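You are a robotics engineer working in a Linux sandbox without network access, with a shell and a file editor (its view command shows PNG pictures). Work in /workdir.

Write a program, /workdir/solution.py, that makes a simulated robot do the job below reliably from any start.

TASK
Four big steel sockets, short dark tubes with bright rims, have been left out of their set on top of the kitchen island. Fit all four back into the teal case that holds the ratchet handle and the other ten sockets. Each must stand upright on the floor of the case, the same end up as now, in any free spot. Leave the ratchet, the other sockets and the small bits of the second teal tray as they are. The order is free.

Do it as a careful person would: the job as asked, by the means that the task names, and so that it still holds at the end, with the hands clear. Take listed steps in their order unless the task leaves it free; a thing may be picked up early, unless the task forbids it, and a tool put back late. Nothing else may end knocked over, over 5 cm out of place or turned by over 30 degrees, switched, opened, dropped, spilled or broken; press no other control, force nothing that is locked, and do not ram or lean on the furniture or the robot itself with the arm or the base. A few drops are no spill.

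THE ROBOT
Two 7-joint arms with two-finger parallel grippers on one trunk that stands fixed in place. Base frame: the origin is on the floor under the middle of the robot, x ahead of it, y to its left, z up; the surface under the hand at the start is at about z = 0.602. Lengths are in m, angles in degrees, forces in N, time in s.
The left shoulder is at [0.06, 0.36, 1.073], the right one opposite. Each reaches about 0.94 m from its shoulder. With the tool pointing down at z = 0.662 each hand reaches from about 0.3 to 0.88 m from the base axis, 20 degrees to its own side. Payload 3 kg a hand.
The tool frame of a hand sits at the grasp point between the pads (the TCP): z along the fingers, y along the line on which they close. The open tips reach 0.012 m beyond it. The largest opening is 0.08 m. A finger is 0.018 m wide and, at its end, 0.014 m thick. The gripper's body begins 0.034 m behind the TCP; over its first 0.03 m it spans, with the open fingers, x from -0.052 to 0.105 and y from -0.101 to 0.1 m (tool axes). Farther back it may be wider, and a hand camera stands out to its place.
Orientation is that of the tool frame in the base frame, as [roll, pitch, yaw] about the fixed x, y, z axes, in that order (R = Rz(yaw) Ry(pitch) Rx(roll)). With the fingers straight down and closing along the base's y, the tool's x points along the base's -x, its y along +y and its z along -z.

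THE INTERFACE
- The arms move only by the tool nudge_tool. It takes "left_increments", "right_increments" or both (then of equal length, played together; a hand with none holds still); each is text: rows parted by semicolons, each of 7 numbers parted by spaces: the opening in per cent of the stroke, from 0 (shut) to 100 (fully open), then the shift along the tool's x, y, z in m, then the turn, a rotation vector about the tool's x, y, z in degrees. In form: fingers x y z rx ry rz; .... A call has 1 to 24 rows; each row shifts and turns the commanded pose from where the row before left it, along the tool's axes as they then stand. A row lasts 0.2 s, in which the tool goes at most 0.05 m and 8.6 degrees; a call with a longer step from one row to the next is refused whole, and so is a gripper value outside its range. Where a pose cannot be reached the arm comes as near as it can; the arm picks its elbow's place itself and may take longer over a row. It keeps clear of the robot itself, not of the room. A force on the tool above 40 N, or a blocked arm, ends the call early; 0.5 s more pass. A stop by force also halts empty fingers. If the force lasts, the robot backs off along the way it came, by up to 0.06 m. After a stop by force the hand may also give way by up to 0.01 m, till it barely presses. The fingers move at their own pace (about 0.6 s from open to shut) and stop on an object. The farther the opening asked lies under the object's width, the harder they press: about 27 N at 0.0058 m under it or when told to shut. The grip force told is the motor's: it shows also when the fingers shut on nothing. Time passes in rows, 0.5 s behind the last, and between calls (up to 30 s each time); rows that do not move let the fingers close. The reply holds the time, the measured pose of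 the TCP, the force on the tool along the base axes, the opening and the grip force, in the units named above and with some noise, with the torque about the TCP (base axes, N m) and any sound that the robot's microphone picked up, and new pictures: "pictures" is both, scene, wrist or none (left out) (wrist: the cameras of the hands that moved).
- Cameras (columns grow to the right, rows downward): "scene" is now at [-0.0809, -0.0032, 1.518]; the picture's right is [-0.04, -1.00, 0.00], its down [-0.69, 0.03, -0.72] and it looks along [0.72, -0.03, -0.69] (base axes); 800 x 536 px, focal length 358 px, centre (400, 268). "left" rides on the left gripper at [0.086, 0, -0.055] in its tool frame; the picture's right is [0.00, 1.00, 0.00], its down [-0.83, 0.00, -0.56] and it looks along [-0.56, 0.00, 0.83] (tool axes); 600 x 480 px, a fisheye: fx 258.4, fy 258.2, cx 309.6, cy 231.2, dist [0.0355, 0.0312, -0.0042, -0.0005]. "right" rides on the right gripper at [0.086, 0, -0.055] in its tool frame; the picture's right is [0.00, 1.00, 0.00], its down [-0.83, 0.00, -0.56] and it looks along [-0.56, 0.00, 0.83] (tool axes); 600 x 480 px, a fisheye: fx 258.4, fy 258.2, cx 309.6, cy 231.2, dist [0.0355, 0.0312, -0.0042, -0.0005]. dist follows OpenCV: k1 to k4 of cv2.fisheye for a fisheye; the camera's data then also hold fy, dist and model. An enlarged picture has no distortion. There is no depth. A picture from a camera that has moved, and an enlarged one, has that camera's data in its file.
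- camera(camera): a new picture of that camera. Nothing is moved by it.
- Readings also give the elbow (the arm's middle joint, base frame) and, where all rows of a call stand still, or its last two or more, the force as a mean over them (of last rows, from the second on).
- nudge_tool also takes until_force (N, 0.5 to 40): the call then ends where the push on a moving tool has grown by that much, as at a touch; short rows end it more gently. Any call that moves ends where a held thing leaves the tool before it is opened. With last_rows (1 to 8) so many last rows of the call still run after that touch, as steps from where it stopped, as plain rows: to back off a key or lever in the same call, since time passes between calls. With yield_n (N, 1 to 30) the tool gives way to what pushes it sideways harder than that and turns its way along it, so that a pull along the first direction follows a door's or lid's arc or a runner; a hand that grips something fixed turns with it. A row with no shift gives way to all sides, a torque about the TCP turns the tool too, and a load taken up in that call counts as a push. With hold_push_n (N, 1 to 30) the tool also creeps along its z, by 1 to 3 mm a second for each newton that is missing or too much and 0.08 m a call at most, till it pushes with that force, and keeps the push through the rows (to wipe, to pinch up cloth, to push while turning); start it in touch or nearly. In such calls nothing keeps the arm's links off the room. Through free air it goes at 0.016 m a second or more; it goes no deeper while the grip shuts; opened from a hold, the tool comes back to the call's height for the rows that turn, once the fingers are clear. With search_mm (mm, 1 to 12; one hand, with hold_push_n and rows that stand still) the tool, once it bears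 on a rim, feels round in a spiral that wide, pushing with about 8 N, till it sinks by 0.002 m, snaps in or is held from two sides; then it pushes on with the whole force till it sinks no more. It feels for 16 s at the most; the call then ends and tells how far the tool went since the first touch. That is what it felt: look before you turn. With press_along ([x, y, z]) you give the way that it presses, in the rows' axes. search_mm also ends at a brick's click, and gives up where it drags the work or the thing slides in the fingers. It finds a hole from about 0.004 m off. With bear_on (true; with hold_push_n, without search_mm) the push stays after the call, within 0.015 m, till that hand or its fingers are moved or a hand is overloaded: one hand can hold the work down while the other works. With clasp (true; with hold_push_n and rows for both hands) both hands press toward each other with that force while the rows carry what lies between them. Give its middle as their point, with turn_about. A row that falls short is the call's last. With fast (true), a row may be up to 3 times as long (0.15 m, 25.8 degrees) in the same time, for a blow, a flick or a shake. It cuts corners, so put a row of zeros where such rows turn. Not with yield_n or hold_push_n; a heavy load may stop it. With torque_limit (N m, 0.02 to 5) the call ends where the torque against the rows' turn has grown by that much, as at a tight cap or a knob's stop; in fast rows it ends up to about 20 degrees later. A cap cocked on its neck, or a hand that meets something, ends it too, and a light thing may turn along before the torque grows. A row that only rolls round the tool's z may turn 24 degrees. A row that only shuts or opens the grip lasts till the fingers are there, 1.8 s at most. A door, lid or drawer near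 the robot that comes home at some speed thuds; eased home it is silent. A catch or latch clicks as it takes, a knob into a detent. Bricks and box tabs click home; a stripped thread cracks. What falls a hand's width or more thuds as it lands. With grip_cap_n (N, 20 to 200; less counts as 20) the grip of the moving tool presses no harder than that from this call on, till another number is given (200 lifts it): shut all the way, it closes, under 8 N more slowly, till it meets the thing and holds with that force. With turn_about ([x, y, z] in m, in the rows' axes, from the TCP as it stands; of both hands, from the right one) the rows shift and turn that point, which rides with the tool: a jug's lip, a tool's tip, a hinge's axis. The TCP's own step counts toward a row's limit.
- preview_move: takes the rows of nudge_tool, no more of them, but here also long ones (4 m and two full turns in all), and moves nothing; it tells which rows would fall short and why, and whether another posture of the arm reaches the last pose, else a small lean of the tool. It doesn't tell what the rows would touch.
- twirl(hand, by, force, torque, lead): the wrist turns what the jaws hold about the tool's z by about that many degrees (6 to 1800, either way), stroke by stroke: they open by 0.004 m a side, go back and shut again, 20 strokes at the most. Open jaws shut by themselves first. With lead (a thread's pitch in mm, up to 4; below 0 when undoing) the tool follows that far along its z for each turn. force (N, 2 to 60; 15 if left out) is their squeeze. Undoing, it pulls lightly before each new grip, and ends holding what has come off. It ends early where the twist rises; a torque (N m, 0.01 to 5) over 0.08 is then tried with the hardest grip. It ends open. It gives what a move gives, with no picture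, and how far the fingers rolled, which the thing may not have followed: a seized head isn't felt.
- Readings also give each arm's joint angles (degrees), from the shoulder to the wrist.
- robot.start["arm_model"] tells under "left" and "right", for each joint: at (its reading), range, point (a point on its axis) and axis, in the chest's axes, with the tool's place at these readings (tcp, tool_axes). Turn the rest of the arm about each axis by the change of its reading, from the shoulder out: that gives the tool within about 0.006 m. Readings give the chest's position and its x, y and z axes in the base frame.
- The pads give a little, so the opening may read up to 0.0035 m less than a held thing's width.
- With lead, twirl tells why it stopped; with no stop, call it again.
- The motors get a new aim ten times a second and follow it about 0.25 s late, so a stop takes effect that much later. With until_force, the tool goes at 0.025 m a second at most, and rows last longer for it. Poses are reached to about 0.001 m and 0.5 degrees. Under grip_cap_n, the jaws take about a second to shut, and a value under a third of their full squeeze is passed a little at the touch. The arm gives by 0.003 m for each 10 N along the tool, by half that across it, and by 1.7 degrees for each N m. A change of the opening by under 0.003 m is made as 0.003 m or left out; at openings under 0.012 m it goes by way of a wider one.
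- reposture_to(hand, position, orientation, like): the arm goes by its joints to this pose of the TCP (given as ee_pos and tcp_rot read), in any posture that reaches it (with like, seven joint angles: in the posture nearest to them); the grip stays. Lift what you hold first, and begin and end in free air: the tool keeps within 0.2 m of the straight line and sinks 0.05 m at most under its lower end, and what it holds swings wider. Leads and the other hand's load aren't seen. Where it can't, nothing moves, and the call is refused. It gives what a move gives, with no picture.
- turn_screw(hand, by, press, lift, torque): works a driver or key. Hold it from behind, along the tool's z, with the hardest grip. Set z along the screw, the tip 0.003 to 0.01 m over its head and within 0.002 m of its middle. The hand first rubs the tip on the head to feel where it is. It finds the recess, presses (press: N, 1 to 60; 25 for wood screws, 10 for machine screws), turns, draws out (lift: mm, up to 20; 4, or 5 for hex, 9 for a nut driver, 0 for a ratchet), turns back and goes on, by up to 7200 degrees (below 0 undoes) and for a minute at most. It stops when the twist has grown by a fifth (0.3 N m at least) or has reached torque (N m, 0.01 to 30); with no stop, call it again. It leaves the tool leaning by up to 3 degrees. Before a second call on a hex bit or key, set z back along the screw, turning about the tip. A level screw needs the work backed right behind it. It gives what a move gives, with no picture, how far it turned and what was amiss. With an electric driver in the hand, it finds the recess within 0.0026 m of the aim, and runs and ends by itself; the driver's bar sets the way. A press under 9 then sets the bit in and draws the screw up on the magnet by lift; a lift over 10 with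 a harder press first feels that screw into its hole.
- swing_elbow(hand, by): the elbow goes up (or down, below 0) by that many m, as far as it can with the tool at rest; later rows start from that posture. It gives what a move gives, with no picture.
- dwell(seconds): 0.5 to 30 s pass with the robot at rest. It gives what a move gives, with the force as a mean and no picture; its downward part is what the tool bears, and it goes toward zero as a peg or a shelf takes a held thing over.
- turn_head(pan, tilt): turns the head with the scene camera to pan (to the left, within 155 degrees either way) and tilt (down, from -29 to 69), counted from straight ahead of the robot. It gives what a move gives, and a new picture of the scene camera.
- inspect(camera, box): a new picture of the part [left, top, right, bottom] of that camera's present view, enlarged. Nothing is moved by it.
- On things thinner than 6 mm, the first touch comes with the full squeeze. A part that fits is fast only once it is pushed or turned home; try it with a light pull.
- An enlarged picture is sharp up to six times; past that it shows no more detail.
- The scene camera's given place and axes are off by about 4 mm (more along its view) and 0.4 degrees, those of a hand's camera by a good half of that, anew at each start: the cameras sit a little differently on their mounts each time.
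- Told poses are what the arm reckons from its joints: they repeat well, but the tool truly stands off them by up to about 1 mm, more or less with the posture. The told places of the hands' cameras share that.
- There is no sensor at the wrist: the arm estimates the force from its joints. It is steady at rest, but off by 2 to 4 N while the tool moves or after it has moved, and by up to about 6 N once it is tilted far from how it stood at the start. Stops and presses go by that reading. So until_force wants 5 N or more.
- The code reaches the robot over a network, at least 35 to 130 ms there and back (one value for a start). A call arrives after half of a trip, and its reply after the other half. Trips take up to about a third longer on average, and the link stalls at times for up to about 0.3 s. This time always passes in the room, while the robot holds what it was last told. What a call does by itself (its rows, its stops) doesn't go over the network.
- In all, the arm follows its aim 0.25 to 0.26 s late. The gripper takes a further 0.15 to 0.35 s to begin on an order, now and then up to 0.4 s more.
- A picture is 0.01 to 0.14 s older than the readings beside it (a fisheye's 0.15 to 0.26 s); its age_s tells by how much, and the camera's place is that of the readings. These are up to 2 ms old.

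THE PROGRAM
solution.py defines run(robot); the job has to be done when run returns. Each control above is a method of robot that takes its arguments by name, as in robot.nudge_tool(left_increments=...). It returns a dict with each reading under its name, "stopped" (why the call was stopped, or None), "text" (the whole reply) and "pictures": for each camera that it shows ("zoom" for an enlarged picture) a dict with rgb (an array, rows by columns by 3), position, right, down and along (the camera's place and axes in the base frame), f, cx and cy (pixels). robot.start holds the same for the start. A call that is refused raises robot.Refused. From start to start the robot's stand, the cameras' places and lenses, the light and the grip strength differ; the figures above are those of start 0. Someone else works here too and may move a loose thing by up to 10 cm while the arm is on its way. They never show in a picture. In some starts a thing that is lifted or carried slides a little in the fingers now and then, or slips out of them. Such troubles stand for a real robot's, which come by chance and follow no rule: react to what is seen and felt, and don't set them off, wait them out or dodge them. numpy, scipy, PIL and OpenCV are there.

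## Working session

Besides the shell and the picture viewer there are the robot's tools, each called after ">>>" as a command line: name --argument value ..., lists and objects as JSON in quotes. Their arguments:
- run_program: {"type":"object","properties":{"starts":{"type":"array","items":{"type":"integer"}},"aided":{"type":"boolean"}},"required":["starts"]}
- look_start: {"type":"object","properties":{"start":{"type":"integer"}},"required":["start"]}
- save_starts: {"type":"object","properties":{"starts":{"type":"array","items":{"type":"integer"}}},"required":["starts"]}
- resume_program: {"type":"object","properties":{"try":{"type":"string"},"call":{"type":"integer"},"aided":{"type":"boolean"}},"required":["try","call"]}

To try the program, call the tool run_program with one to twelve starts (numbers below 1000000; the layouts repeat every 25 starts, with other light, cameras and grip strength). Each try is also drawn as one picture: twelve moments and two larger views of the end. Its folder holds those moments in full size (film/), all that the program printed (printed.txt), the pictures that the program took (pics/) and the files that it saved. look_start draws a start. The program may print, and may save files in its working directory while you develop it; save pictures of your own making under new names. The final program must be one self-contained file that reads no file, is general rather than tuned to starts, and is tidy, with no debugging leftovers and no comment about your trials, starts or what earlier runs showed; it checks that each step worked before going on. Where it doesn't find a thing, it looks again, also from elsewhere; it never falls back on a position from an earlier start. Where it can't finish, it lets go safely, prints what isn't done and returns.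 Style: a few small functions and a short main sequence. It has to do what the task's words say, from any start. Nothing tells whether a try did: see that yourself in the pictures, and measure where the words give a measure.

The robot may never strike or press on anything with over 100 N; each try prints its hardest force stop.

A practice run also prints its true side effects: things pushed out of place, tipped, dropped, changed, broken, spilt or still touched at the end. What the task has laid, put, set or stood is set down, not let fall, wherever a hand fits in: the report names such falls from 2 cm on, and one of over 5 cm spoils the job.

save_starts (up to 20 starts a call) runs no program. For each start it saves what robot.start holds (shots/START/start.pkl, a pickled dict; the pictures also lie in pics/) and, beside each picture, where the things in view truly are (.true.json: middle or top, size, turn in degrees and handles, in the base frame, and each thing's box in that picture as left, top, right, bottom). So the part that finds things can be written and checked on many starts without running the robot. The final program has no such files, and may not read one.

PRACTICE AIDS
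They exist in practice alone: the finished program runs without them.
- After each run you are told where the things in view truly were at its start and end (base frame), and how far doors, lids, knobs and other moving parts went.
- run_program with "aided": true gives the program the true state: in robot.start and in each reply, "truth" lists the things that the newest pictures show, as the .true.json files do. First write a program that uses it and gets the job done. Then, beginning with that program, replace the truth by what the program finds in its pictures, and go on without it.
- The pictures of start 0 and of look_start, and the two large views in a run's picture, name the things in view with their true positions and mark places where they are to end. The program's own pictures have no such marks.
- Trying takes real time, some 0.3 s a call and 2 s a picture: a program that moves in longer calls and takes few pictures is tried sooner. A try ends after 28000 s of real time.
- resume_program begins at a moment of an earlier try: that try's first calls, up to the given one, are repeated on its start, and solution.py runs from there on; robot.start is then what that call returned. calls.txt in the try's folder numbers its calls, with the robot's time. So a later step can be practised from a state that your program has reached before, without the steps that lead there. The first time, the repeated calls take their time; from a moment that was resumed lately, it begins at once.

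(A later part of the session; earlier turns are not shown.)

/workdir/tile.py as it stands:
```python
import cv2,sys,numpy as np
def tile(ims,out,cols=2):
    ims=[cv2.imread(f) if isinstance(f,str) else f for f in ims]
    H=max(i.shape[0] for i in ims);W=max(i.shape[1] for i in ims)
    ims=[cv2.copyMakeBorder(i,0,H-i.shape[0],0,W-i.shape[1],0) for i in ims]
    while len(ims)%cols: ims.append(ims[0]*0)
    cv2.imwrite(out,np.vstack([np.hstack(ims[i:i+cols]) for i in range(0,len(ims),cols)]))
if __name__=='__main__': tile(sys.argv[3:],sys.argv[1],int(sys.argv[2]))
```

>>> run_program --starts '[0,1,2,3,4,5,6,11]' --aided true

```text
start 0: the program ran to its end; ended at 65 s after 37 calls; force stops 0; side effects: none; picture: runs/005_start0/film.png
truly, at the start (base frame, m): nineteen mm socket middle [0.35, 0.1, 0.935], turned 90.0 degrees; inside of the socket set case top [0.4, -0.097, 0.922], turned 102.0 degrees; eighteen mm socket middle [0.41, 0.1, 0.935], turned 90.0 degrees; seventeen mm socket middle [0.47, 0.17, 0.935], turned 90.0 degrees; sixteen mm socket middle [0.4, 0.15, 0.935], turned 90.0 degrees; white trim strip middle [0.655, -0.184, 0.922], turned 90.0 degrees; white packing foam block middle [0.42, 0.378, 0.942]; ratchet handle middle [0.446, -0.082, 0.931], turned 102.0 degrees; star driver bit middle [0.521, 0.185, 0.926], turned 174.0 degrees; seven mm socket middle [0.414, -0.163, 0.935], turned 102.0 degrees; eight mm socket middle [0.407, -0.13, 0.935], turned 102.0 degrees; six mm socket middle [0.421, -0.195, 0.935], turned 102.0 degrees; countersink middle [0.418, 0.186, 0.93], turned 156.0 degrees; nine mm socket middle [0.4, -0.098, 0.935], turned 102.0 degrees; ten mm socket middle [0.393, -0.066, 0.935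], turned 102.0 degrees; socket set case middle [0.4, -0.097, 0.928], turned 102.0 degrees
truly, at the end (base frame, m): nineteen mm socket middle [0.35, 0.1, 0.935], turned 90.0 degrees; inside of the socket set case top [0.4, -0.097, 0.922], turned 102.0 degrees; eighteen mm socket middle [0.41, 0.1, 0.935], turned 96.0 degrees; seventeen mm socket middle [0.47, 0.17, 0.935], turned 97.0 degrees; sixteen mm socket middle [0.4, 0.15, 0.935], turned 90.0 degrees; countersink middle [0.375, 0.128, 0.93], turned -173.0 degrees; countersink middle [0.362, 0.186, 0.93], turned 134.0 degrees; twelve mm socket middle [0.38, -0.001, 0.935], turned 102.0 degrees; bit tray middle [0.445, 0.138, 0.927], turned 174.0 degrees; countersink middle [0.418, 0.186, 0.93], turned 156.0 degrees; star driver bit middle [0.451, 0.133, 0.926], turned 159.0 degrees; cross driver bit middle [0.472, 0.1, 0.926], turned 172.0 degrees; eleven mm socket middle [0.386, -0.034, 0.935], turned 102.0 degrees; ten mm socket middle [0.393, -0.066, 0.935], turned 102.0 degrees; star driver bit middle [0.53, 0.121, 0.926], turned -134.0 degrees; star driver bit middle [0.521, 0.185, 0.926], turned 174.0 degrees
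  0.15  0.939] [0.4001, 0.1494, 0.9433] [-180.0, 0.1, 83.8] F [1.6, 1.5, 2.0] w 0.0218 27.1 stopped in row 2 (left hand): the force on the tool changed by as much as was asked; the commanded pose now lies on the row's line, as far along as the tool got ["stopped in row 2 (left hand): the force on the tool changed by as much as was asked; the commanded pose now lies on the row's line, as far along as the tool got"]
   set 0.9433
seventeen mm socket shut ([-0.2, -0.1, -7.8], 0, 90.0, 0.0229, 27.6, 25.4)
   lift ([0.1, -0.2, -7.8], 0, 90.0, 0.0229, 27.3, 26.4)
   carry ([-0.4, 0.4, -8.4], 0, 92.0, 0.0228, 26.7, 29.0)
   back ([-0.2, -0.4, -8.0], 0, 97.0, 0.0226, 26.9, 31.6)
 33.9 aim [0.47  0.17  0.939] [0.4697, 0.1701, 0.943] [179.9, 0.2, 84.1] F [0.6, 1.4, 0.2] w 0.0226 26.8 stopped in row 2 (left hand): the force on the tool changed by as much as was asked; the commanded pose now lies on the row's line, as far along as the tool got ["stopped in row 2 (left hand): the force on the tool changed by as much as was asked; the commanded pose now lies on the row's line, as far along as the tool got"]
   set 0.943
eighteen mm socket shut ([-0.2, 0.1, -8.6], 0, 90.0, 0.0239, 27.0, 41.4)
   lift ([-0.1, -0.2, -8.2], 1, 91.0, 0.0239, 27.0, 42.4)
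   carry ([0.5, 0.3, -8.0], 0, 95.0, 0.0236, 27.5, 44.2)
   back ([0.1, -0.4, -8.8], 0, 95.0, 0.0236, 27.0, 46.0)
 48.4 aim [0.41  0.1   0.939] [0.4104, 0.0999, 0.9437] [180.0, 0.0, 84.3] F [0.3, 1.3, 1.3] w 0.0236 26.7 stopped in row 2 (left hand): the force on the tool changed by as much as was asked; the commanded pose now lies on the row's line, as far along as the tool got ["stopped in row 2 (left hand): the force on the tool changed by as much as was asked; the commanded pose now lies on the row's line, as far along as the tool got"]
   set 0.9437
nineteen mm socket shut ([-0.4, -0.3, -8.3], 0, 90.0, 0.025, 27.0, 55.8)
   lift ([0.5, 0.5, -8.3], 1, 90.0, 0.025, 26.8, 56.8)
   carry ([-0.5, -0.1, -8.3], 0, 90.0, 0.025, 26.9, 58.2)
   back ([-0.3, -0.5, -8.8], 1, 91.0, 0.025, 26.7, 59.6)
 61.9 aim [0.35  0.1   0.939] [0.3491, 0.1, 0.9436] [179.9, 0.1, 83.8] F [1.4, 1.3, 0.5] w 0.025 27.1 stopped in row 2 (left hand): the force on the tool changed by as much as was asked; the commanded pose now lies on the row's line, as far along as the tool got ["stopped in row 2 (left hand): the force on the tool changed by as much as was asked; the commanded pose now lies on the row's line, as far along as the tool got"]
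   set 0.9436

start 1: the program ran to its end; ended at 66 s after 37 calls; force stops 0; side effects: none; picture: runs/005_start1/film.png
truly, at the start (base frame, m): nineteen mm socket middle [0.3, 0.15, 0.935], turned 90.0 degrees; inside of the socket set case top [0.35, -0.047, 0.922], turned 102.0 degrees; eighteen mm socket middle [0.36, 0.15, 0.935], turned 90.0 degrees; seventeen mm socket middle [0.42, 0.22, 0.935], turned 90.0 degrees; sixteen mm socket middle [0.35, 0.2, 0.935], turned 90.0 degrees; white packing foam block middle [0.37, 0.428, 0.942]; ratchet handle middle [0.396, -0.032, 0.931], turned 102.0 degrees; white trim strip middle [0.605, -0.134, 0.922], turned 90.0 degrees; star driver bit middle [0.471, 0.235, 0.926], turned 174.0 degrees; star driver bit middle [0.48, 0.171, 0.926], turned -134.0 degrees; nine mm socket middle [0.35, -0.048, 0.935], turned 102.0 degrees; ten mm socket middle [0.343, -0.016, 0.935], turned 102.0 degrees; eight mm socket middle [0.357, -0.08, 0.935], turned 102.0 degrees; countersink middle [0.368, 0.236, 0.93], turned 156.0 degrees; cross driver bit middle [0.422, 0.15, 0.926], turned 172.0 degrees; eleven mm socket middle [0.336, 0.016, 0.935], turned 102.0 degrees
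truly, at the end (base frame, m): nineteen mm socket middle [0.299, 0.15, 0.935], turned 91.0 degrees; inside of the socket set case top [0.35, -0.047, 0.922], turned 102.0 degrees; eighteen mm socket middle [0.36, 0.15, 0.935], turned 95.0 degrees; seventeen mm socket middle [0.42, 0.22, 0.935], turned 95.0 degrees; sixteen mm socket middle [0.35, 0.2, 0.935], turned 90.0 degrees; countersink middle [0.325, 0.178, 0.93], turned -173.0 degrees; countersink middle [0.312, 0.236, 0.93], turned 134.0 degrees; twelve mm socket middle [0.33, 0.049, 0.935], turned 102.0 degrees; bit tray middle [0.395, 0.188, 0.927], turned 174.0 degrees; countersink middle [0.368, 0.236, 0.93], turned 156.0 degrees; star driver bit middle [0.401, 0.183, 0.926], turned 159.0 degrees; cross driver bit middle [0.422, 0.15, 0.926], turned 172.0 degrees; eleven mm socket middle [0.336, 0.016, 0.935], turned 102.0 degrees; ten mm socket middle [0.343, -0.016, 0.935], turned 102.0 degrees; star driver bit middle [0.48, 0.171, 0.926], turned -134.0 degrees; star driver bit middle [0.471, 0.235, 0.926], turned 174.0 degrees
 0.939] [0.3503, 0.1994, 0.944] [180.0, 0.1, 84.2] F [0.0, 0.4, 0.0] w 0.022 23.2 stopped in row 2 (left hand): the force on the tool changed by as much as was asked; the commanded pose now lies on the row's line, as far along as the tool got ["stopped in row 2 (left hand): the force on the tool changed by as much as was asked; the commanded pose now lies on the row's line, as far along as the tool got"]
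   set 0.944
seventeen mm socket shut ([-0.4, 0.2, -8.2], 0, 90.0, 0.023, 23.3, 26.4)
   lift ([0.0, 0.8, -8.5], 1, 95.0, 0.0227, 23.2, 27.4)
   carry ([0.1, 0.1, -8.5], 0, 95.0, 0.0227, 23.0, 30.0)
   back ([-0.6, 0.7, -8.7], 0, 95.0, 0.0227, 23.1, 32.7)
 35.1 aim [0.42  0.22  0.939] [0.4202, 0.2199, 0.9433] [179.7, -0.1, 83.9] F [-2.0, -0.1, -0.8] w 0.0227 22.8 stopped in row 3 (left hand): the force on the tool changed by as much as was asked; the commanded pose now lies on the row's line, as far along as the tool got ["stopped in row 3 (left hand): the force on the tool changed by as much as was asked; the commanded pose now lies on the row's line, as far along as the tool got"]
   set 0.9433
eighteen mm socket shut ([0.2, 0.7, -8.0], 0, 90.0, 0.024, 23.3, 42.6)
   lift ([-0.2, 0.3, -7.7], 1, 94.0, 0.0238, 23.0, 43.6)
   carry ([0.4, 0.5, -8.1], 1, 95.0, 0.0238, 23.3, 45.4)
   back ([-0.1, 0.9, -7.6], 0, 94.0, 0.0238, 23.7, 47.2)
 49.6 aim [0.36  0.15  0.939] [0.3599, 0.1498, 0.943] [180.0, 0.2, 84.0] F [-0.7, -0.3, -0.5] w 0.0237 23.5 stopped in row 2 (left hand): the force on the tool changed by as much as was asked; the commanded pose now lies on the row's line, as far along as the tool got ["stopped in row 2 (left hand): the force on the tool changed by as much as was asked; the commanded pose now lies on the row's line, as far along as the tool got"]
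   set 0.943
nineteen mm socket shut ([0.2, -0.3, -7.8], 1, 91.0, 0.0258, 23.3, 56.9)
   lift ([0.2, -0.5, -7.8], 1, 91.0, 0.0258, 23.0, 57.9)
   carry ([-0.3, -0.4, -7.9], 0, 91.0, 0.0258, 23.4, 59.4)
   back ([-0.1, -0.2, -7.9], 1, 90.0, 0.0258, 23.2, 60.9)
 63.3 aim [0.3   0.15  0.939] [0.2996, 0.1496, 0.9426] [-179.9, 0.3, 84.2] F [-0.6, -0.8, -0.1] w 0.0258 23.4 stopped in row 2 (left hand): the force on the tool changed by as much as was asked; the commanded pose now lies on the row's line, as far along as the tool got ["stopped in row 2 (left hand): the force on the tool changed by as much as was asked; the commanded pose now lies on the row's line, as far along as the tool got"]
   set 0.9426

start 2: the program ran to its end; ended at 66 s after 37 calls; force stops 0; side effects: none; picture: runs/005_start2/film.png
truly, at the start (base frame, m): nineteen mm socket middle [0.3, 0.1, 0.935], turned 90.0 degrees; inside of the socket set case top [0.35, -0.097, 0.922], turned 102.0 degrees; eighteen mm socket middle [0.36, 0.1, 0.935], turned 90.0 degrees; seventeen mm socket middle [0.42, 0.17, 0.935], turned 90.0 degrees; sixteen mm socket middle [0.35, 0.15, 0.935], turned 90.0 degrees; white packing foam block middle [0.37, 0.378, 0.942]; star driver bit middle [0.471, 0.184, 0.926], turned 174.0 degrees; star driver bit middle [0.48, 0.121, 0.926], turned -134.0 degrees; countersink middle [0.368, 0.186, 0.93], turned 156.0 degrees; star driver bit middle [0.401, 0.133, 0.926], turned 159.0 degrees; bit tray middle [0.395, 0.138, 0.927], turned 174.0 degrees; white trim strip middle [0.605, -0.185, 0.922], turned 90.0 degrees; ratchet handle middle [0.396, -0.082, 0.931], turned 102.0 degrees; cross driver bit middle [0.422, 0.1, 0.926], turned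 172.0 degrees; countersink middle [0.312, 0.186, 0.93], turned 134.0 degrees; nine mm socket middle [0.35, -0.098, 0.935], turned 102.0 degrees
truly, at the end (base frame, m): nineteen mm socket middle [0.3, 0.1, 0.935], turned 94.0 degrees; inside of the socket set case top [0.35, -0.097, 0.922], turned 102.0 degrees; eighteen mm socket middle [0.36, 0.1, 0.935], turned 99.0 degrees; seventeen mm socket middle [0.42, 0.17, 0.935], turned 91.0 degrees; sixteen mm socket middle [0.35, 0.15, 0.935], turned 96.0 degrees; countersink middle [0.325, 0.128, 0.93], turned -173.0 degrees; countersink middle [0.312, 0.186, 0.93], turned 134.0 degrees; twelve mm socket middle [0.33, -0.001, 0.935], turned 102.0 degrees; bit tray middle [0.395, 0.138, 0.927], turned 174.0 degrees; countersink middle [0.368, 0.186, 0.93], turned 156.0 degrees; star driver bit middle [0.401, 0.133, 0.926], turned 159.0 degrees; cross driver bit middle [0.422, 0.1, 0.926], turned 172.0 degrees; eleven mm socket middle [0.336, -0.034, 0.935], turned 102.0 degrees; ten mm socket middle [0.343, -0.066, 0.935], turned 102.0 degrees; star driver bit middle [0.48, 0.121, 0.926], turned -134.0 degrees; star driver bit middle [0.471, 0.184, 0.926], turned 174.0 degrees
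939] [0.3498, 0.1498, 0.9434] [180.0, -0.1, 84.3] F [0.4, 1.1, 0.3] w 0.0218 21.0 stopped in row 2 (left hand): the force on the tool changed by as much as was asked; the commanded pose now lies on the row's line, as far along as the tool got ["stopped in row 2 (left hand): the force on the tool changed by as much as was asked; the commanded pose now lies on the row's line, as far along as the tool got"]
   set 0.9434
seventeen mm socket shut ([0.2, 0.1, -7.1], 0, 90.0, 0.0238, 20.9, 26.2)
   lift ([0.3, -0.1, -7.1], 1, 91.0, 0.0238, 21.2, 27.2)
   carry ([0.1, 0.4, -6.7], 0, 90.0, 0.0238, 20.6, 29.8)
   back ([0.3, 0.3, -7.2], 0, 90.0, 0.0238, 21.2, 32.4)
 34.9 aim [0.42  0.17  0.939] [0.4206, 0.17, 0.9419] [179.9, -0.3, 84.0] F [0.1, -0.5, -0.5] w 0.0238 21.0 stopped in row 2 (left hand): the force on the tool changed by as much as was asked; the commanded pose now lies on the row's line, as far along as the tool got ["stopped in row 2 (left hand): the force on the tool changed by as much as was asked; the commanded pose now lies on the row's line, as far along as the tool got"]
   set 0.9419
eighteen mm socket shut ([-0.2, 0.2, -8.5], 0, 90.0, 0.0242, 20.8, 42.4)
   lift ([-0.3, -0.1, -8.7], 0, 90.0, 0.0242, 20.8, 43.4)
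   carry ([0.4, 0.9, -8.7], 0, 90.0, 0.0242, 20.5, 45.2)
   back ([-0.4, 0.5, -8.7], 0, 100.0, 0.0238, 21.0, 47.1)
 49.4 aim [0.36  0.1   0.939] [0.36, 0.0995, 0.9462] [179.9, -0.2, 83.9] F [-0.7, -0.2, 0.5] w 0.0238 20.8 stopped in row 2 (left hand): the force on the tool changed by as much as was asked; the commanded pose now lies on the row's line, as far along as the tool got ["stopped in row 2 (left hand): the force on the tool changed by as much as was asked; the commanded pose now lies on the row's line, as far along as the tool got"]
   set 0.9462
nineteen mm socket shut ([0.0, -0.4, -7.9], 0, 90.0, 0.0251, 20.6, 56.9)
   lift ([-0.1, 0.0, -7.6], 1, 91.0, 0.0251, 21.1, 57.9)
   carry ([-0.4, -0.9, -7.7], 1, 93.0, 0.0249, 21.0, 59.3)
   back ([-0.4, -0.2, -7.7], 0, 93.0, 0.0249, 21.0, 60.7)
 63.1 aim [0.3   0.1   0.939] [0.3003, 0.0997, 0.9429] [-179.8, 0.2, 83.9] F [-0.3, 0.5, 0.4] w 0.0246 20.8 stopped in row 2 (left hand): the force on the tool changed by as much as was asked; the commanded pose now lies on the row's line, as far along as the tool got ["stopped in row 2 (left hand): the force on the tool changed by as much as was asked; the commanded pose now lies on the row's line, as far along as the tool got"]
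   set 0.9429

start 3: the program ran to its end; ended at 63 s after 37 calls; force stops 0; side effects: none; picture: runs/005_start3/film.png
truly, at the start (base frame, m): nineteen mm socket middle [0.35, 0.1, 0.935], turned 90.0 degrees; inside of the socket set case top [0.4, -0.097, 0.922], turned 102.0 degrees; eighteen mm socket middle [0.41, 0.1, 0.935], turned 90.0 degrees; seventeen mm socket middle [0.47, 0.17, 0.935], turned 90.0 degrees; sixteen mm socket middle [0.4, 0.15, 0.935], turned 90.0 degrees; white packing foam block middle [0.42, 0.378, 0.942]; ratchet handle middle [0.446, -0.082, 0.931], turned 102.0 degrees; countersink middle [0.418, 0.186, 0.93], turned 156.0 degrees; nine mm socket middle [0.4, -0.098, 0.935], turned 102.0 degrees; eight mm socket middle [0.407, -0.131, 0.935], turned 102.0 degrees; ten mm socket middle [0.393, -0.066, 0.935], turned 102.0 degrees; countersink middle [0.362, 0.186, 0.93], turned 134.0 degrees; seven mm socket middle [0.414, -0.163, 0.935], turned 102.0 degrees; eleven mm socket middle [0.386, -0.034, 0.935], turned 102.0 degrees; socket set case middle [0.4, -0.097, 0.928], turned 102.0 degrees; star driver bit middle [0.521, 0.184, 0.926], turned 174.0 degrees
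truly, at the end (base frame, m): nineteen mm socket middle [0.35, 0.1, 0.935], turned 90.0 degrees; inside of the socket set case top [0.4, -0.097, 0.922], turned 102.0 degrees; eighteen mm socket middle [0.41, 0.1, 0.935], turned 95.0 degrees; seventeen mm socket middle [0.47, 0.17, 0.935], turned 94.0 degrees; sixteen mm socket middle [0.4, 0.149, 0.935], turned 95.0 degrees; countersink middle [0.375, 0.128, 0.93], turned -173.0 degrees; countersink middle [0.362, 0.186, 0.93], turned 134.0 degrees; twelve mm socket middle [0.38, -0.001, 0.935], turned 102.0 degrees; bit tray middle [0.445, 0.138, 0.927], turned 174.0 degrees; countersink middle [0.418, 0.186, 0.93], turned 156.0 degrees; star driver bit middle [0.451, 0.133, 0.926], turned 159.0 degrees; cross driver bit middle [0.472, 0.1, 0.926], turned 172.0 degrees; eleven mm socket middle [0.386, -0.034, 0.935], turned 102.0 degrees; ten mm socket middle [0.393, -0.066, 0.935], turned 102.0 degrees; star driver bit middle [0.53, 0.121, 0.926], turned -134.0 degrees; star driver bit middle [0.521, 0.184, 0.926], turned 174.0 degrees
9] [0.4003, 0.1497, 0.9432] [179.9, -0.1, 84.1] F [0.7, 0.2, -0.6] w 0.0216 40.0 stopped in row 2 (left hand): the force on the tool changed by as much as was asked; the commanded pose now lies on the row's line, as far along as the tool got ["stopped in row 2 (left hand): the force on the tool changed by as much as was asked; the commanded pose now lies on the row's line, as far along as the tool got"]
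   set 0.9432
seventeen mm socket shut ([-0.6, 0.1, -8.8], 0, 90.0, 0.0228, 40.0, 24.9)
   lift ([0.0, 0.1, -9.0], 0, 90.0, 0.0228, 40.4, 25.8)
   carry ([0.0, 0.4, -8.9], 1, 93.0, 0.0224, 39.6, 28.4)
   back ([-0.3, 0.2, -8.5], 0, 94.0, 0.0224, 39.4, 30.9)
 33.2 aim [0.47  0.17  0.939] [0.4696, 0.1697, 0.9438] [-179.7, 0.0, 83.9] F [-1.2, -4.1, 2.1] w 0.0224 39.5 stopped in row 2 (left hand): the force on the tool changed by as much as was asked; the commanded pose now lies on the row's line, as far along as the tool got ["stopped in row 2 (left hand): the force on the tool changed by as much as was asked; the commanded pose now lies on the row's line, as far along as the tool got"]
   set 0.9438
eighteen mm socket shut ([-0.6, 0.7, -7.8], 0, 90.0, 0.0244, 40.0, 40.6)
   lift ([-0.4, 0.7, -7.8], 0, 90.0, 0.0244, 40.3, 41.6)
   carry ([-0.1, 1.2, -7.8], 1, 90.0, 0.0242, 40.3, 43.4)
   back ([-0.3, 0.2, -7.5], 1, 95.0, 0.0238, 39.9, 45.1)
 47.5 aim [0.41  0.1   0.939] [0.4098, 0.1003, 0.943] [179.9, 0.2, 83.9] F [1.1, -2.2, -1.3] w 0.0238 39.7 stopped in row 2 (left hand): the force on the tool changed by as much as was asked; the commanded pose now lies on the row's line, as far along as the tool got ["stopped in row 2 (left hand): the force on the tool changed by as much as was asked; the commanded pose now lies on the row's line, as far along as the tool got"]
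   set 0.943
nineteen mm socket shut ([-0.3, 0.0, -8.8], 1, 90.0, 0.0246, 40.1, 54.7)
   lift ([0.4, -0.4, -8.2], 1, 90.0, 0.0246, 40.2, 55.6)
   carry ([-0.1, 0.4, -9.0], 0, 90.0, 0.0246, 39.7, 57.0)
   back ([-0.5, -0.1, -8.3], 1, 90.0, 0.0246, 40.0, 58.3)
 60.6 aim [0.35  0.1   0.939] [0.3499, 0.1001, 0.9436] [-180.0, -0.1, 83.9] F [0.3, -4.8, 0.6] w 0.0246 40.1 stopped in row 2 (left hand): the force on the tool changed by as much as was asked; the commanded pose now lies on the row's line, as far along as the tool got ["stopped in row 2 (left hand): the force on the tool changed by as much as was asked; the commanded pose now lies on the row's line, as far along as the tool got"]
   set 0.9436

start 4: the program ran to its end; ended at 63 s after 37 calls; force stops 0; side effects: none; picture: runs/005_start4/film.png
truly, at the start (base frame, m): nineteen mm socket middle [0.3, 0.15, 0.935], turned 90.0 degrees; inside of the socket set case top [0.35, -0.047, 0.922], turned 102.0 degrees; eighteen mm socket middle [0.36, 0.15, 0.935], turned 90.0 degrees; seventeen mm socket middle [0.42, 0.22, 0.935], turned 90.0 degrees; sixteen mm socket middle [0.35, 0.2, 0.935], turned 90.0 degrees; white packing foam block middle [0.37, 0.428, 0.942]; star driver bit middle [0.471, 0.235, 0.926], turned 174.0 degrees; cup hinge middle [0.386, 0.638, 0.926], turned 86.0 degrees; countersink middle [0.368, 0.236, 0.93], turned 156.0 degrees; white trim strip middle [0.605, -0.134, 0.922], turned 90.0 degrees; star driver bit middle [0.48, 0.171, 0.926], turned -134.0 degrees; ratchet handle middle [0.396, -0.032, 0.931], turned 102.0 degrees; star driver bit middle [0.401, 0.183, 0.926], turned 159.0 degrees; bit tray middle [0.395, 0.188, 0.927], turned 174.0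 degrees; cup hinge middle [0.31, 0.628, 0.926], turned 94.0 degrees; countersink middle [0.312, 0.236, 0.93], turned 134.0 degrees
truly, at the end (base frame, m): nineteen mm socket middle [0.3, 0.15, 0.935], turned 90.0 degrees; inside of the socket set case top [0.35, -0.047, 0.922], turned 102.0 degrees; eighteen mm socket middle [0.36, 0.151, 0.935], turned 91.0 degrees; seventeen mm socket middle [0.421, 0.221, 0.935], turned 90.0 degrees; sixteen mm socket middle [0.351, 0.2, 0.935], turned 90.0 degrees; countersink middle [0.325, 0.178, 0.93], turned -173.0 degrees; countersink middle [0.312, 0.236, 0.93], turned 134.0 degrees; twelve mm socket middle [0.33, 0.049, 0.935], turned 102.0 degrees; bit tray middle [0.395, 0.188, 0.927], turned 174.0 degrees; countersink middle [0.368, 0.236, 0.93], turned 156.0 degrees; star driver bit middle [0.401, 0.183, 0.926], turned 159.0 degrees; cross driver bit middle [0.422, 0.15, 0.926], turned 172.0 degrees; eleven mm socket middle [0.336, 0.016, 0.935], turned 102.0 degrees; ten mm socket middle [0.343, -0.016, 0.935], turned 102.0 degrees; star driver bit middle [0.48, 0.171, 0.926], turned -134.0 degrees; star driver bit middle [0.471, 0.235, 0.926], turned 174.0 degrees
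 0.2   0.939] [0.3505, 0.1997, 0.9428] [179.7, -0.2, 83.6] F [0.5, -0.5, 0.3] w 0.0219 32.1 stopped in row 2 (left hand): the force on the tool changed by as much as was asked; the commanded pose now lies on the row's line, as far along as the tool got ["stopped in row 2 (left hand): the force on the tool changed by as much as was asked; the commanded pose now lies on the row's line, as far along as the tool got"]
   set 0.9428
seventeen mm socket shut ([0.7, 0.7, -8.3], 0, 90.0, 0.023, 31.6, 25.1)
   lift ([0.8, 0.8, -8.2], 1, 90.0, 0.023, 31.3, 26.1)
   carry ([-0.3, 0.6, -8.0], 1, 90.0, 0.023, 31.7, 28.6)
   back ([0.0, 1.1, -8.7], 0, 90.0, 0.023, 32.0, 31.2)
 33.5 aim [0.42  0.22  0.939] [0.4203, 0.2201, 0.9432] [180.0, 0.2, 84.0] F [0.7, -0.7, 0.7] w 0.023 31.8 stopped in row 2 (left hand): the force on the tool changed by as much as was asked; the commanded pose now lies on the row's line, as far along as the tool got ["stopped in row 2 (left hand): the force on the tool changed by as much as was asked; the commanded pose now lies on the row's line, as far along as the tool got"]
   set 0.9432
eighteen mm socket shut ([-0.3, 0.3, -7.5], 1, 90.0, 0.0242, 32.2, 40.9)
   lift ([-0.2, 0.0, -7.3], 1, 90.0, 0.0242, 32.3, 41.9)
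   carry ([-0.2, 0.5, -7.8], 1, 90.0, 0.0242, 32.2, 43.6)
   back ([0.2, 0.2, -6.9], 1, 90.0, 0.0242, 32.2, 45.4)
 47.7 aim [0.36  0.15  0.939] [0.36, 0.1498, 0.9423] [-179.8, 0.1, 84.1] F [-1.1, -0.3, 0.1] w 0.0242 32.0 stopped in row 2 (left hand): the force on the tool changed by as much as was asked; the commanded pose now lies on the row's line, as far along as the tool got ["stopped in row 2 (left hand): the force on the tool changed by as much as was asked; the commanded pose now lies on the row's line, as far along as the tool got"]
   set 0.9423
nineteen mm socket shut ([0.2, 0.2, -7.8], 0, 90.0, 0.0248, 32.2, 54.9)
   lift ([0.0, 0.0, -8.3], 0, 90.0, 0.0248, 32.3, 55.9)
   carry ([0.6, 0.1, -7.3], 0, 90.0, 0.0248, 31.8, 57.2)
   back ([-0.3, -0.4, -8.0], 0, 90.0, 0.0248, 32.3, 58.6)
 60.9 aim [0.3   0.15  0.939] [0.3002, 0.1502, 0.9428] [-179.9, 0.0, 84.0] F [-0.3, -1.1, 1.9] w 0.0248 31.8 stopped in row 2 (left hand): the force on the tool changed by as much as was asked; the commanded pose now lies on the row's line, as far along as the tool got ["stopped in row 2 (left hand): the force on the tool changed by as much as was asked; the commanded pose now lies on the row's line, as far along as the tool got"]
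   set 0.9428

start 5: the program ran to its end; ended at 68 s after 38 calls; force stops 0; side effects: none; picture: runs/005_start5/film.png
truly, at the start (base frame, m): nineteen mm socket middle [0.3, 0.1, 0.935], turned 90.0 degrees; inside of the socket set case top [0.35, -0.097, 0.922], turned 102.0 degrees; eighteen mm socket middle [0.36, 0.1, 0.935], turned 90.0 degrees; seventeen mm socket middle [0.42, 0.17, 0.935], turned 90.0 degrees; sixteen mm socket middle [0.35, 0.15, 0.935], turned 90.0 degrees; white trim strip middle [0.605, -0.184, 0.922], turned 90.0 degrees; ratchet handle middle [0.396, -0.082, 0.931], turned 102.0 degrees; white packing foam block middle [0.37, 0.378, 0.942]; eight mm socket middle [0.357, -0.13, 0.935], turned 102.0 degrees; nine mm socket middle [0.35, -0.098, 0.935], turned 102.0 degrees; seven mm socket middle [0.364, -0.163, 0.935], turned 102.0 degrees; ten mm socket middle [0.343, -0.066, 0.935], turned 102.0 degrees; six mm socket middle [0.371, -0.195, 0.935], turned 102.0 degrees; socket set case middle [0.35, -0.097, 0.928], turned 102.0 degrees; eleven mm socket middle [0.336, -0.034, 0.935], turned 102.0 degrees; star driver bit middle [0.48, 0.121, 0.926], turned -134.0 degrees
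truly, at the end (base frame, m): nineteen mm socket middle [0.301, 0.099, 0.935], turned 90.0 degrees; inside of the socket set case top [0.35, -0.097, 0.922], turned 102.0 degrees; eighteen mm socket middle [0.361, 0.1, 0.935], turned 90.0 degrees; seventeen mm socket middle [0.471, 0.146, 0.935], turned 93.0 degrees; sixteen mm socket middle [0.351, 0.15, 0.935], turned 90.0 degrees; countersink middle [0.325, 0.128, 0.93], turned -173.0 degrees; countersink middle [0.312, 0.186, 0.93], turned 134.0 degrees; twelve mm socket middle [0.33, -0.001, 0.935], turned 102.0 degrees; bit tray middle [0.395, 0.138, 0.927], turned 174.0 degrees; countersink middle [0.368, 0.186, 0.93], turned 156.0 degrees; star driver bit middle [0.401, 0.133, 0.926], turned 159.0 degrees; cross driver bit middle [0.422, 0.1, 0.926], turned 172.0 degrees; eleven mm socket middle [0.336, -0.034, 0.935], turned 102.0 degrees; ten mm socket middle [0.343, -0.066, 0.935], turned 102.0 degrees; star driver bit middle [0.48, 0.121, 0.926], turned -134.0 degrees; star driver bit middle [0.471, 0.185, 0.926], turned 174.0 degrees
n the row's line, as far along as the tool got ["stopped in row 2 (left hand): the force on the tool changed by as much as was asked; the commanded pose now lies on the row's line, as far along as the tool got"]
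   set 0.9428
MOVED seventeen mm socket [0.42  0.17  0.935] {'name': 'seventeen mm socket', 'centre': [0.47, 0.146, 0.935], 'size': [0.024, 0.024, 0.026], 'yaw': 92.0, 'tilt': 0, 'foot_top_z': [0.922, 0.948]}
seventeen mm socket shut ([-0.1, 0.6, -8.7], 0, 93.0, 0.0227, 35.8, 27.8)
   lift ([-0.2, 0.3, -8.6], 0, 92.0, 0.0227, 35.6, 28.8)
   carry ([0.2, -0.2, -9.3], 0, 92.0, 0.0227, 34.4, 31.5)
   back ([-0.2, -0.1, -8.2], 0, 92.0, 0.0227, 35.2, 34.1)
 36.5 aim [0.47  0.146 0.939] [0.471, 0.1454, 0.9435] [179.9, 0.1, 84.3] F [-0.3, -1.7, 2.8] w 0.0227 35.2 stopped in row 2 (left hand): the force on the tool changed by as much as was asked; the commanded pose now lies on the row's line, as far along as the tool got ["stopped in row 2 (left hand): the force on the tool changed by as much as was asked; the commanded pose now lies on the row's line, as far along as the tool got"]
   set 0.9435
eighteen mm socket shut ([0.0, 0.5, -8.5], 0, 90.0, 0.0238, 35.4, 44.2)
   lift ([0.3, 0.1, -8.8], 0, 90.0, 0.0238, 35.2, 45.4)
   carry ([-0.1, 0.5, -9.0], 1, 91.0, 0.0238, 34.8, 47.2)
   back ([-0.1, 0.1, -8.5], 0, 90.0, 0.0238, 35.1, 49.0)
 51.5 aim [0.36  0.1   0.939] [0.3604, 0.0999, 0.9434] [-179.9, 0.0, 83.8] F [-0.3, 1.0, 1.1] w 0.0238 34.5 stopped in row 2 (left hand): the force on the tool changed by as much as was asked; the commanded pose now lies on the row's line, as far along as the tool got ["stopped in row 2 (left hand): the force on the tool changed by as much as was asked; the commanded pose now lies on the row's line, as far along as the tool got"]
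   set 0.9434
nineteen mm socket shut ([0.1, -0.4, -8.6], 0, 90.0, 0.0249, 35.7, 59.0)
   lift ([-0.2, 0.0, -8.8], 0, 90.0, 0.0249, 34.8, 60.0)
   carry ([-0.1, -0.5, -8.6], 0, 90.0, 0.0249, 35.1, 61.4)
   back ([0.4, -0.6, -9.0], 0, 90.0, 0.0249, 34.6, 62.8)
 65.1 aim [0.3   0.1   0.939] [0.3004, 0.0994, 0.9438] [179.9, -0.2, 84.2] F [0.7, -0.5, 0.8] w 0.0249 35.1 stopped in row 3 (left hand): the force on the tool changed by as much as was asked; the commanded pose now lies on the row's line, as far along as the tool got ["stopped in row 3 (left hand): the force on the tool changed by as much as was asked; the commanded pose now lies on the row's line, as far along as the tool got"]
   set 0.9438

start 6: the program ran to its end; ended at 63 s after 37 calls; force stops 0; side effects: none; picture: runs/005_start6/film.png
truly, at the start (base frame, m): nineteen mm socket middle [0.35, 0.1, 0.935], turned 90.0 degrees; inside of the socket set case top [0.4, -0.097, 0.922], turned 102.0 degrees; eighteen mm socket middle [0.41, 0.1, 0.935], turned 90.0 degrees; seventeen mm socket middle [0.47, 0.17, 0.935], turned 90.0 degrees; sixteen mm socket middle [0.4, 0.15, 0.935], turned 90.0 degrees; white packing foam block middle [0.42, 0.378, 0.942]; ratchet handle middle [0.446, -0.082, 0.931], turned 102.0 degrees; white trim strip middle [0.655, -0.184, 0.922], turned 90.0 degrees; eight mm socket middle [0.407, -0.13, 0.935], turned 102.0 degrees; nine mm socket middle [0.4, -0.098, 0.935], turned 102.0 degrees; seven mm socket middle [0.414, -0.163, 0.935], turned 102.0 degrees; countersink middle [0.418, 0.186, 0.93], turned 156.0 degrees; ten mm socket middle [0.393, -0.066, 0.935], turned 102.0 degrees; six mm socket middle [0.421, -0.195, 0.935], turned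 102.0 degrees; socket set case middle [0.4, -0.097, 0.928], turned 102.0 degrees; eleven mm socket middle [0.386, -0.034, 0.935], turned 102.0 degrees
truly, at the end (base frame, m): nineteen mm socket middle [0.35, 0.099, 0.935], turned 90.0 degrees; inside of the socket set case top [0.4, -0.097, 0.922], turned 102.0 degrees; eighteen mm socket middle [0.41, 0.1, 0.935], turned 90.0 degrees; seventeen mm socket middle [0.47, 0.172, 0.935], turned 90.0 degrees; sixteen mm socket middle [0.4, 0.15, 0.935], turned 90.0 degrees; countersink middle [0.375, 0.128, 0.93], turned -173.0 degrees; countersink middle [0.362, 0.186, 0.93], turned 134.0 degrees; twelve mm socket middle [0.38, -0.001, 0.935], turned 102.0 degrees; bit tray middle [0.445, 0.138, 0.927], turned 174.0 degrees; countersink middle [0.418, 0.186, 0.93], turned 156.0 degrees; star driver bit middle [0.451, 0.133, 0.926], turned 159.0 degrees; cross driver bit middle [0.472, 0.1, 0.926], turned 172.0 degrees; eleven mm socket middle [0.386, -0.034, 0.935], turned 102.0 degrees; ten mm socket middle [0.393, -0.066, 0.935], turned 102.0 degrees; star driver bit middle [0.53, 0.121, 0.926], turned -134.0 degrees; star driver bit middle [0.521, 0.185, 0.926], turned 174.0 degrees
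   0.15  0.939] [0.4003, 0.1493, 0.9427] [-179.7, -0.1, 83.6] F [0.6, -0.3, 0.9] w 0.0218 31.5 stopped in row 2 (left hand): the force on the tool changed by as much as was asked; the commanded pose now lies on the row's line, as far along as the tool got ["stopped in row 2 (left hand): the force on the tool changed by as much as was asked; the commanded pose now lies on the row's line, as far along as the tool got"]
   set 0.9427
seventeen mm socket shut ([0.8, 1.3, -7.9], 0, 90.0, 0.0228, 30.6, 24.9)
   lift ([0.6, 1.4, -7.7], 1, 90.0, 0.0228, 31.2, 25.9)
   carry ([-0.2, 1.7, -7.7], 1, 90.0, 0.0228, 31.2, 28.4)
   back ([0.2, 1.8, -7.5], 1, 90.0, 0.0228, 30.8, 31.0)
 33.4 aim [0.47  0.17  0.939] [0.47, 0.1701, 0.9429] [-179.9, 0.0, 84.0] F [0.3, -1.5, 0.0] w 0.0228 31.0 stopped in row 2 (left hand): the force on the tool changed by as much as was asked; the commanded pose now lies on the row's line, as far along as the tool got ["stopped in row 2 (left hand): the force on the tool changed by as much as was asked; the commanded pose now lies on the row's line, as far along as the tool got"]
   set 0.9429
eighteen mm socket shut ([0.3, 0.1, -8.9], 0, 90.0, 0.0238, 31.1, 40.9)
   lift ([0.1, -0.1, -8.4], 0, 90.0, 0.0238, 31.1, 41.8)
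   carry ([0.2, 0.4, -9.4], 0, 90.0, 0.0238, 31.8, 43.6)
   back ([0.1, -0.1, -8.9], 0, 91.0, 0.0238, 30.6, 45.4)
 47.7 aim [0.41  0.1   0.939] [0.4102, 0.1, 0.9438] [-180.0, 0.1, 83.9] F [-1.8, 0.0, 0.5] w 0.0238 31.3 stopped in row 2 (left hand): the force on the tool changed by as much as was asked; the commanded pose now lies on the row's line, as far along as the tool got ["stopped in row 2 (left hand): the force on the tool changed by as much as was asked; the commanded pose now lies on the row's line, as far along as the tool got"]
   set 0.9438
nineteen mm socket shut ([0.3, -0.1, -7.9], 0, 90.0, 0.025, 31.0, 55.0)
   lift ([0.5, -0.2, -8.2], 0, 90.0, 0.025, 31.3, 56.0)
   carry ([0.4, -0.5, -8.0], 1, 90.0, 0.025, 30.6, 57.3)
   back ([-0.2, 0.0, -8.2], 0, 90.0, 0.025, 30.9, 58.7)
 61.0 aim [0.35  0.1   0.939] [0.3502, 0.0991, 0.9429] [-179.9, 0.4, 84.0] F [0.2, -0.3, 0.0] w 0.025 30.6 stopped in row 2 (left hand): the force on the tool changed by as much as was asked; the commanded pose now lies on the row's line, as far along as the tool got ["stopped in row 2 (left hand): the force on the tool changed by as much as was asked; the commanded pose now lies on the row's line, as far along as the tool got"]
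   set 0.9429

start 11: the program ran to its end; ended at 63 s after 37 calls; force stops 0; side effects: none; picture: runs/005_start11/film.png
truly, at the start (base frame, m): nineteen mm socket middle [0.45, 0.05, 0.935], turned 90.0 degrees; inside of the socket set case top [0.5, -0.147, 0.922], turned 102.0 degrees; eighteen mm socket middle [0.51, 0.05, 0.935], turned 90.0 degrees; seventeen mm socket middle [0.57, 0.12, 0.935], turned 90.0 degrees; sixteen mm socket middle [0.5, 0.1, 0.935], turned 90.0 degrees; fifteen mm socket middle [0.459, -0.191, 0.935], turned 102.0 degrees; fourteen mm socket middle [0.466, -0.223, 0.935], turned 102.0 degrees; eight mm socket middle [0.507, -0.18, 0.935], turned 102.0 degrees; seven mm socket middle [0.514, -0.213, 0.935], turned 102.0 degrees; thirteen mm socket middle [0.473, -0.255, 0.935], turned 102.0 degrees; nine mm socket middle [0.5, -0.148, 0.935], turned 102.0 degrees; six mm socket middle [0.521, -0.245, 0.935], turned 102.0 degrees; ten mm socket middle [0.493, -0.116, 0.935], turned 102.0 degrees; socket set case middle [0.5, -0.147, 0.928], turned 102.0 degrees; ratchet handle middle [0.546, -0.132, 0.931], turned 102.0 degrees; countersink middle [0.518, 0.136, 0.93], turned 156.0 degrees
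truly, at the end (base frame, m): nineteen mm socket middle [0.45, 0.05, 0.935], turned 91.0 degrees; inside of the socket set case top [0.5, -0.147, 0.922], turned 102.0 degrees; eighteen mm socket middle [0.51, 0.049, 0.935], turned 90.0 degrees; seventeen mm socket middle [0.57, 0.12, 0.935], turned 91.0 degrees; sixteen mm socket middle [0.5, 0.1, 0.935], turned 90.0 degrees; countersink middle [0.475, 0.078, 0.93], turned -173.0 degrees; countersink middle [0.462, 0.136, 0.93], turned 134.0 degrees; twelve mm socket middle [0.48, -0.051, 0.935], turned 102.0 degrees; bit tray middle [0.545, 0.088, 0.927], turned 174.0 degrees; countersink middle [0.518, 0.136, 0.93], turned 156.0 degrees; star driver bit middle [0.551, 0.083, 0.926], turned 159.0 degrees; cross driver bit middle [0.572, 0.05, 0.926], turned 172.0 degrees; eleven mm socket middle [0.487, -0.083, 0.935], turned 102.0 degrees; ten mm socket middle [0.493, -0.116, 0.935], turned 102.0 degrees; star driver bit middle [0.63, 0.071, 0.926], turned -134.0 degrees; star driver bit middle [0.621, 0.135, 0.926], turned 174.0 degrees
1   0.939] [0.5005, 0.0997, 0.942] [-180.0, 0.1, 83.7] F [1.7, 0.8, 0.7] w 0.0229 37.3 stopped in row 2 (left hand): the force on the tool changed by as much as was asked; the commanded pose now lies on the row's line, as far along as the tool got ["stopped in row 2 (left hand): the force on the tool changed by as much as was asked; the commanded pose now lies on the row's line, as far along as the tool got"]
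   set 0.942
seventeen mm socket shut ([0.0, 0.2, -7.7], 0, 91.0, 0.0239, 36.9, 23.9)
   lift ([-0.1, 0.5, -7.3], 0, 91.0, 0.0239, 37.2, 24.9)
   carry ([-0.1, 0.3, -8.2], 0, 91.0, 0.0239, 36.6, 27.5)
   back ([-0.3, 1.0, -7.8], 0, 91.0, 0.0239, 37.1, 30.0)
 32.5 aim [0.57  0.12  0.939] [0.57, 0.1195, 0.9425] [179.9, 0.1, 84.2] F [0.1, 0.5, -0.5] w 0.0239 37.1 stopped in row 2 (left hand): the force on the tool changed by as much as was asked; the commanded pose now lies on the row's line, as far along as the tool got ["stopped in row 2 (left hand): the force on the tool changed by as much as was asked; the commanded pose now lies on the row's line, as far along as the tool got"]
   set 0.9425
eighteen mm socket shut ([0.1, -0.4, -7.4], 0, 90.0, 0.0247, 37.1, 40.1)
   lift ([-0.4, -0.5, -7.7], 0, 90.0, 0.0247, 37.1, 41.1)
   carry ([-0.5, 0.1, -7.0], 0, 90.0, 0.0247, 36.7, 42.9)
   back ([0.0, 0.2, -6.9], 0, 90.0, 0.0247, 36.8, 44.6)
 47.0 aim [0.51  0.05  0.939] [0.5099, 0.0495, 0.9423] [180.0, -0.1, 83.9] F [0.4, -0.1, 0.0] w 0.0247 37.0 stopped in row 2 (left hand): the force on the tool changed by as much as was asked; the commanded pose now lies on the row's line, as far along as the tool got ["stopped in row 2 (left hand): the force on the tool changed by as much as was asked; the commanded pose now lies on the row's line, as far along as the tool got"]
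   set 0.9423
nineteen mm socket shut ([0.2, 0.3, -7.9], 0, 90.0, 0.0247, 37.1, 54.4)
   lift ([-0.3, 0.4, -8.0], 0, 90.0, 0.0247, 37.1, 55.4)
   carry ([-0.4, 0.1, -7.6], 0, 90.0, 0.0247, 37.1, 56.8)
   back ([-0.3, 0.6, -8.3], 0, 90.0, 0.0247, 36.6, 58.1)
 60.6 aim [0.45  0.05  0.939] [0.4496, 0.0495, 0.9431] [179.8, 0.0, 84.3] F [0.7, 0.3, -1.2] w 0.0247 37.3 stopped in row 2 (left hand): the force on the tool changed by as much as was asked; the commanded pose now lies on the row's line, as far along as the tool got ["stopped in row 2 (left hand): the force on the tool changed by as much as was asked; the commanded pose now lies on the row's line, as far along as the tool got"]
   set 0.9431
```

```bash
cd /workdir; for s in 0 1 2 3 4 5 6 11; do echo "== $s"; grep -v "aim" runs/005_start$s/printed.txt | head -5 | cut -c1-100; done
cat > geo.py <<'E'
import numpy as np, cv2, json
def load(path):
    c=json.load(open(path+'.json')); c={k:(np.array(v) if isinstance(v,list) else v) for k,v in c.items()}
    c['rgb']=cv2.cvtColor(cv2.imread(path+'.png'),cv2.COLOR_BGR2RGB); return c
def project(c,P):
    d=P-c['position']; x,y,z=d@c['right'],d@c['down'],d@c['along']
    if 'dist' in c:
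        r=np.hypot(x,y)+1e-12; t=np.arctan2(r,z); k=c['dist']
        s=t*(1+k[0]*t**2+k[1]*t**4+k[2]*t**6+k[3]*t**8)/r
    else: s=1/z
    return np.stack([c['f']*x*s+c['cx'],c.get('fy',c['f'])*y*s+c['cy']],-1)
def ortho(c,o,u,v,nu,nv,res):
    a,b=np.meshgrid((np.arange(nu)-nu/2)*res,(np.arange(nv)-nv/2)*res)
    P=o+a[...,None]*u+b[...,None]*v
    m=project(c,P).astype(np.float32)
    return cv2.remap(c['rgb'],m[...,0]-0.5,m[...,1]-0.5,cv2.INTER_CUBIC)
E
python3 - <<'E'
from geo import *
from tile import tile
a=np.radians(102);u=np.array([np.cos(a),np.sin(a),0]);v=np.array([-np.sin(a),np.cos(a),0])
c=load('runs/003_start0/pics/006_zoom')
ims=[]
for z in (0.926,0.939,0.948):
    im=ortho(c,np.array([0.4,-0.097,z]),u,v,1200,720,0.00025)[...,::-1].copy()
    for k in range(-8,9): cv2.line(im,(0,360+k*40),(30 if k%5 else 60,360+k*40),(0,255,255),1); cv2.line(im,(580,360+k*40),(620,360+k*40),(0,255,255),1)
    for k in range(-14,15): cv2.line(im,(600+k*40,340),(600+k*40,380),(0,255,255),1)
    ims.append(im)
tile(ims[:2],'a.png',1)
E
```

```text
== 0
sixteen mm socket shut ([0.0, 0.3, -8.4], 0, 90.0, 0.0218, 26.8, 9.8)
   lift ([0.4, 0.2, -7.9], 1, 90.0, 0.0218, 27.1, 10.8)
   carry ([0.5, 0.5, -8.9], 1, 91.0, 0.0218, 26.7, 13.2)
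   back ([0.2, 0.5, -7.9], 0, 91.0, 0.0218, 26.8, 15.7)
   set 0.9433
== 1
sixteen mm socket shut ([-0.2, 0.3, -9.0], 0, 90.0, 0.022, 23.1, 10.7)
   lift ([0.2, -0.2, -8.8], 0, 90.0, 0.022, 22.7, 11.7)
   carry ([0.6, 0.8, -9.2], 0, 90.0, 0.022, 23.3, 14.1)
   back ([0.3, 0.2, -8.8], 0, 90.0, 0.022, 23.4, 16.6)
   set 0.944
== 2
sixteen mm socket shut ([0.1, -0.3, -8.4], 0, 90.0, 0.022, 21.3, 10.4)
   lift ([0.1, -0.6, -7.8], 0, 90.0, 0.022, 21.2, 11.4)
   carry ([0.0, -0.1, -7.9], 0, 90.0, 0.022, 21.4, 13.8)
   back ([0.2, 0.2, -8.3], 0, 95.0, 0.0218, 21.2, 16.3)
   set 0.9434
== 3
sixteen mm socket shut ([0.0, -0.7, -8.3], 0, 90.0, 0.0218, 39.8, 10.1)
   lift ([0.1, -0.7, -7.8], 0, 90.0, 0.0218, 39.5, 11.0)
   carry ([-0.4, -0.7, -7.6], 0, 90.0, 0.0218, 39.8, 13.4)
   back ([-0.2, -0.3, -8.4], 1, 95.0, 0.0216, 39.8, 15.7)
   set 0.9432
== 4
sixteen mm socket shut ([0.5, 0.6, -8.0], 0, 90.0, 0.0219, 32.1, 9.9)
   lift ([-0.2, 0.1, -8.4], 1, 90.0, 0.0219, 32.2, 10.9)
   carry ([0.2, 0.8, -8.3], 1, 90.0, 0.0219, 31.7, 13.4)
   back ([0.4, 0.5, -8.5], 0, 90.0, 0.0219, 31.6, 15.7)
   set 0.9428
== 5
sixteen mm socket shut ([0.4, 0.1, -7.7], 0, 90.0, 0.0218, 34.9, 9.8)
   lift ([0.5, 0.2, -7.7], 0, 90.0, 0.0218, 35.2, 10.8)
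   carry ([0.4, 0.6, -7.9], 0, 90.0, 0.0218, 35.4, 13.2)
   back ([-0.1, 0.6, -8.0], 0, 91.0, 0.0218, 34.8, 15.6)
   set 0.9428
== 6
sixteen mm socket shut ([0.4, 0.3, -7.8], 0, 90.0, 0.0218, 30.8, 9.4)
   lift ([-0.2, 0.3, -8.1], 1, 90.0, 0.0218, 31.2, 10.3)
   carry ([0.1, 0.7, -7.7], 1, 90.0, 0.0218, 30.9, 12.7)
   back ([-0.1, 0.6, -7.8], 1, 90.0, 0.0218, 30.9, 15.1)
   set 0.9427
== 11
sixteen mm socket shut ([-0.4, -0.2, -7.0], 0, 90.0, 0.0229, 37.6, 8.8)
   lift ([-0.1, -0.4, -7.5], 0, 90.0, 0.0229, 36.8, 9.8)
   carry ([-0.6, 0.1, -7.8], 0, 90.0, 0.0229, 37.4, 12.2)
   back ([-0.2, 0.2, -7.0], 0, 90.0, 0.0229, 37.1, 14.6)
   set 0.942
```

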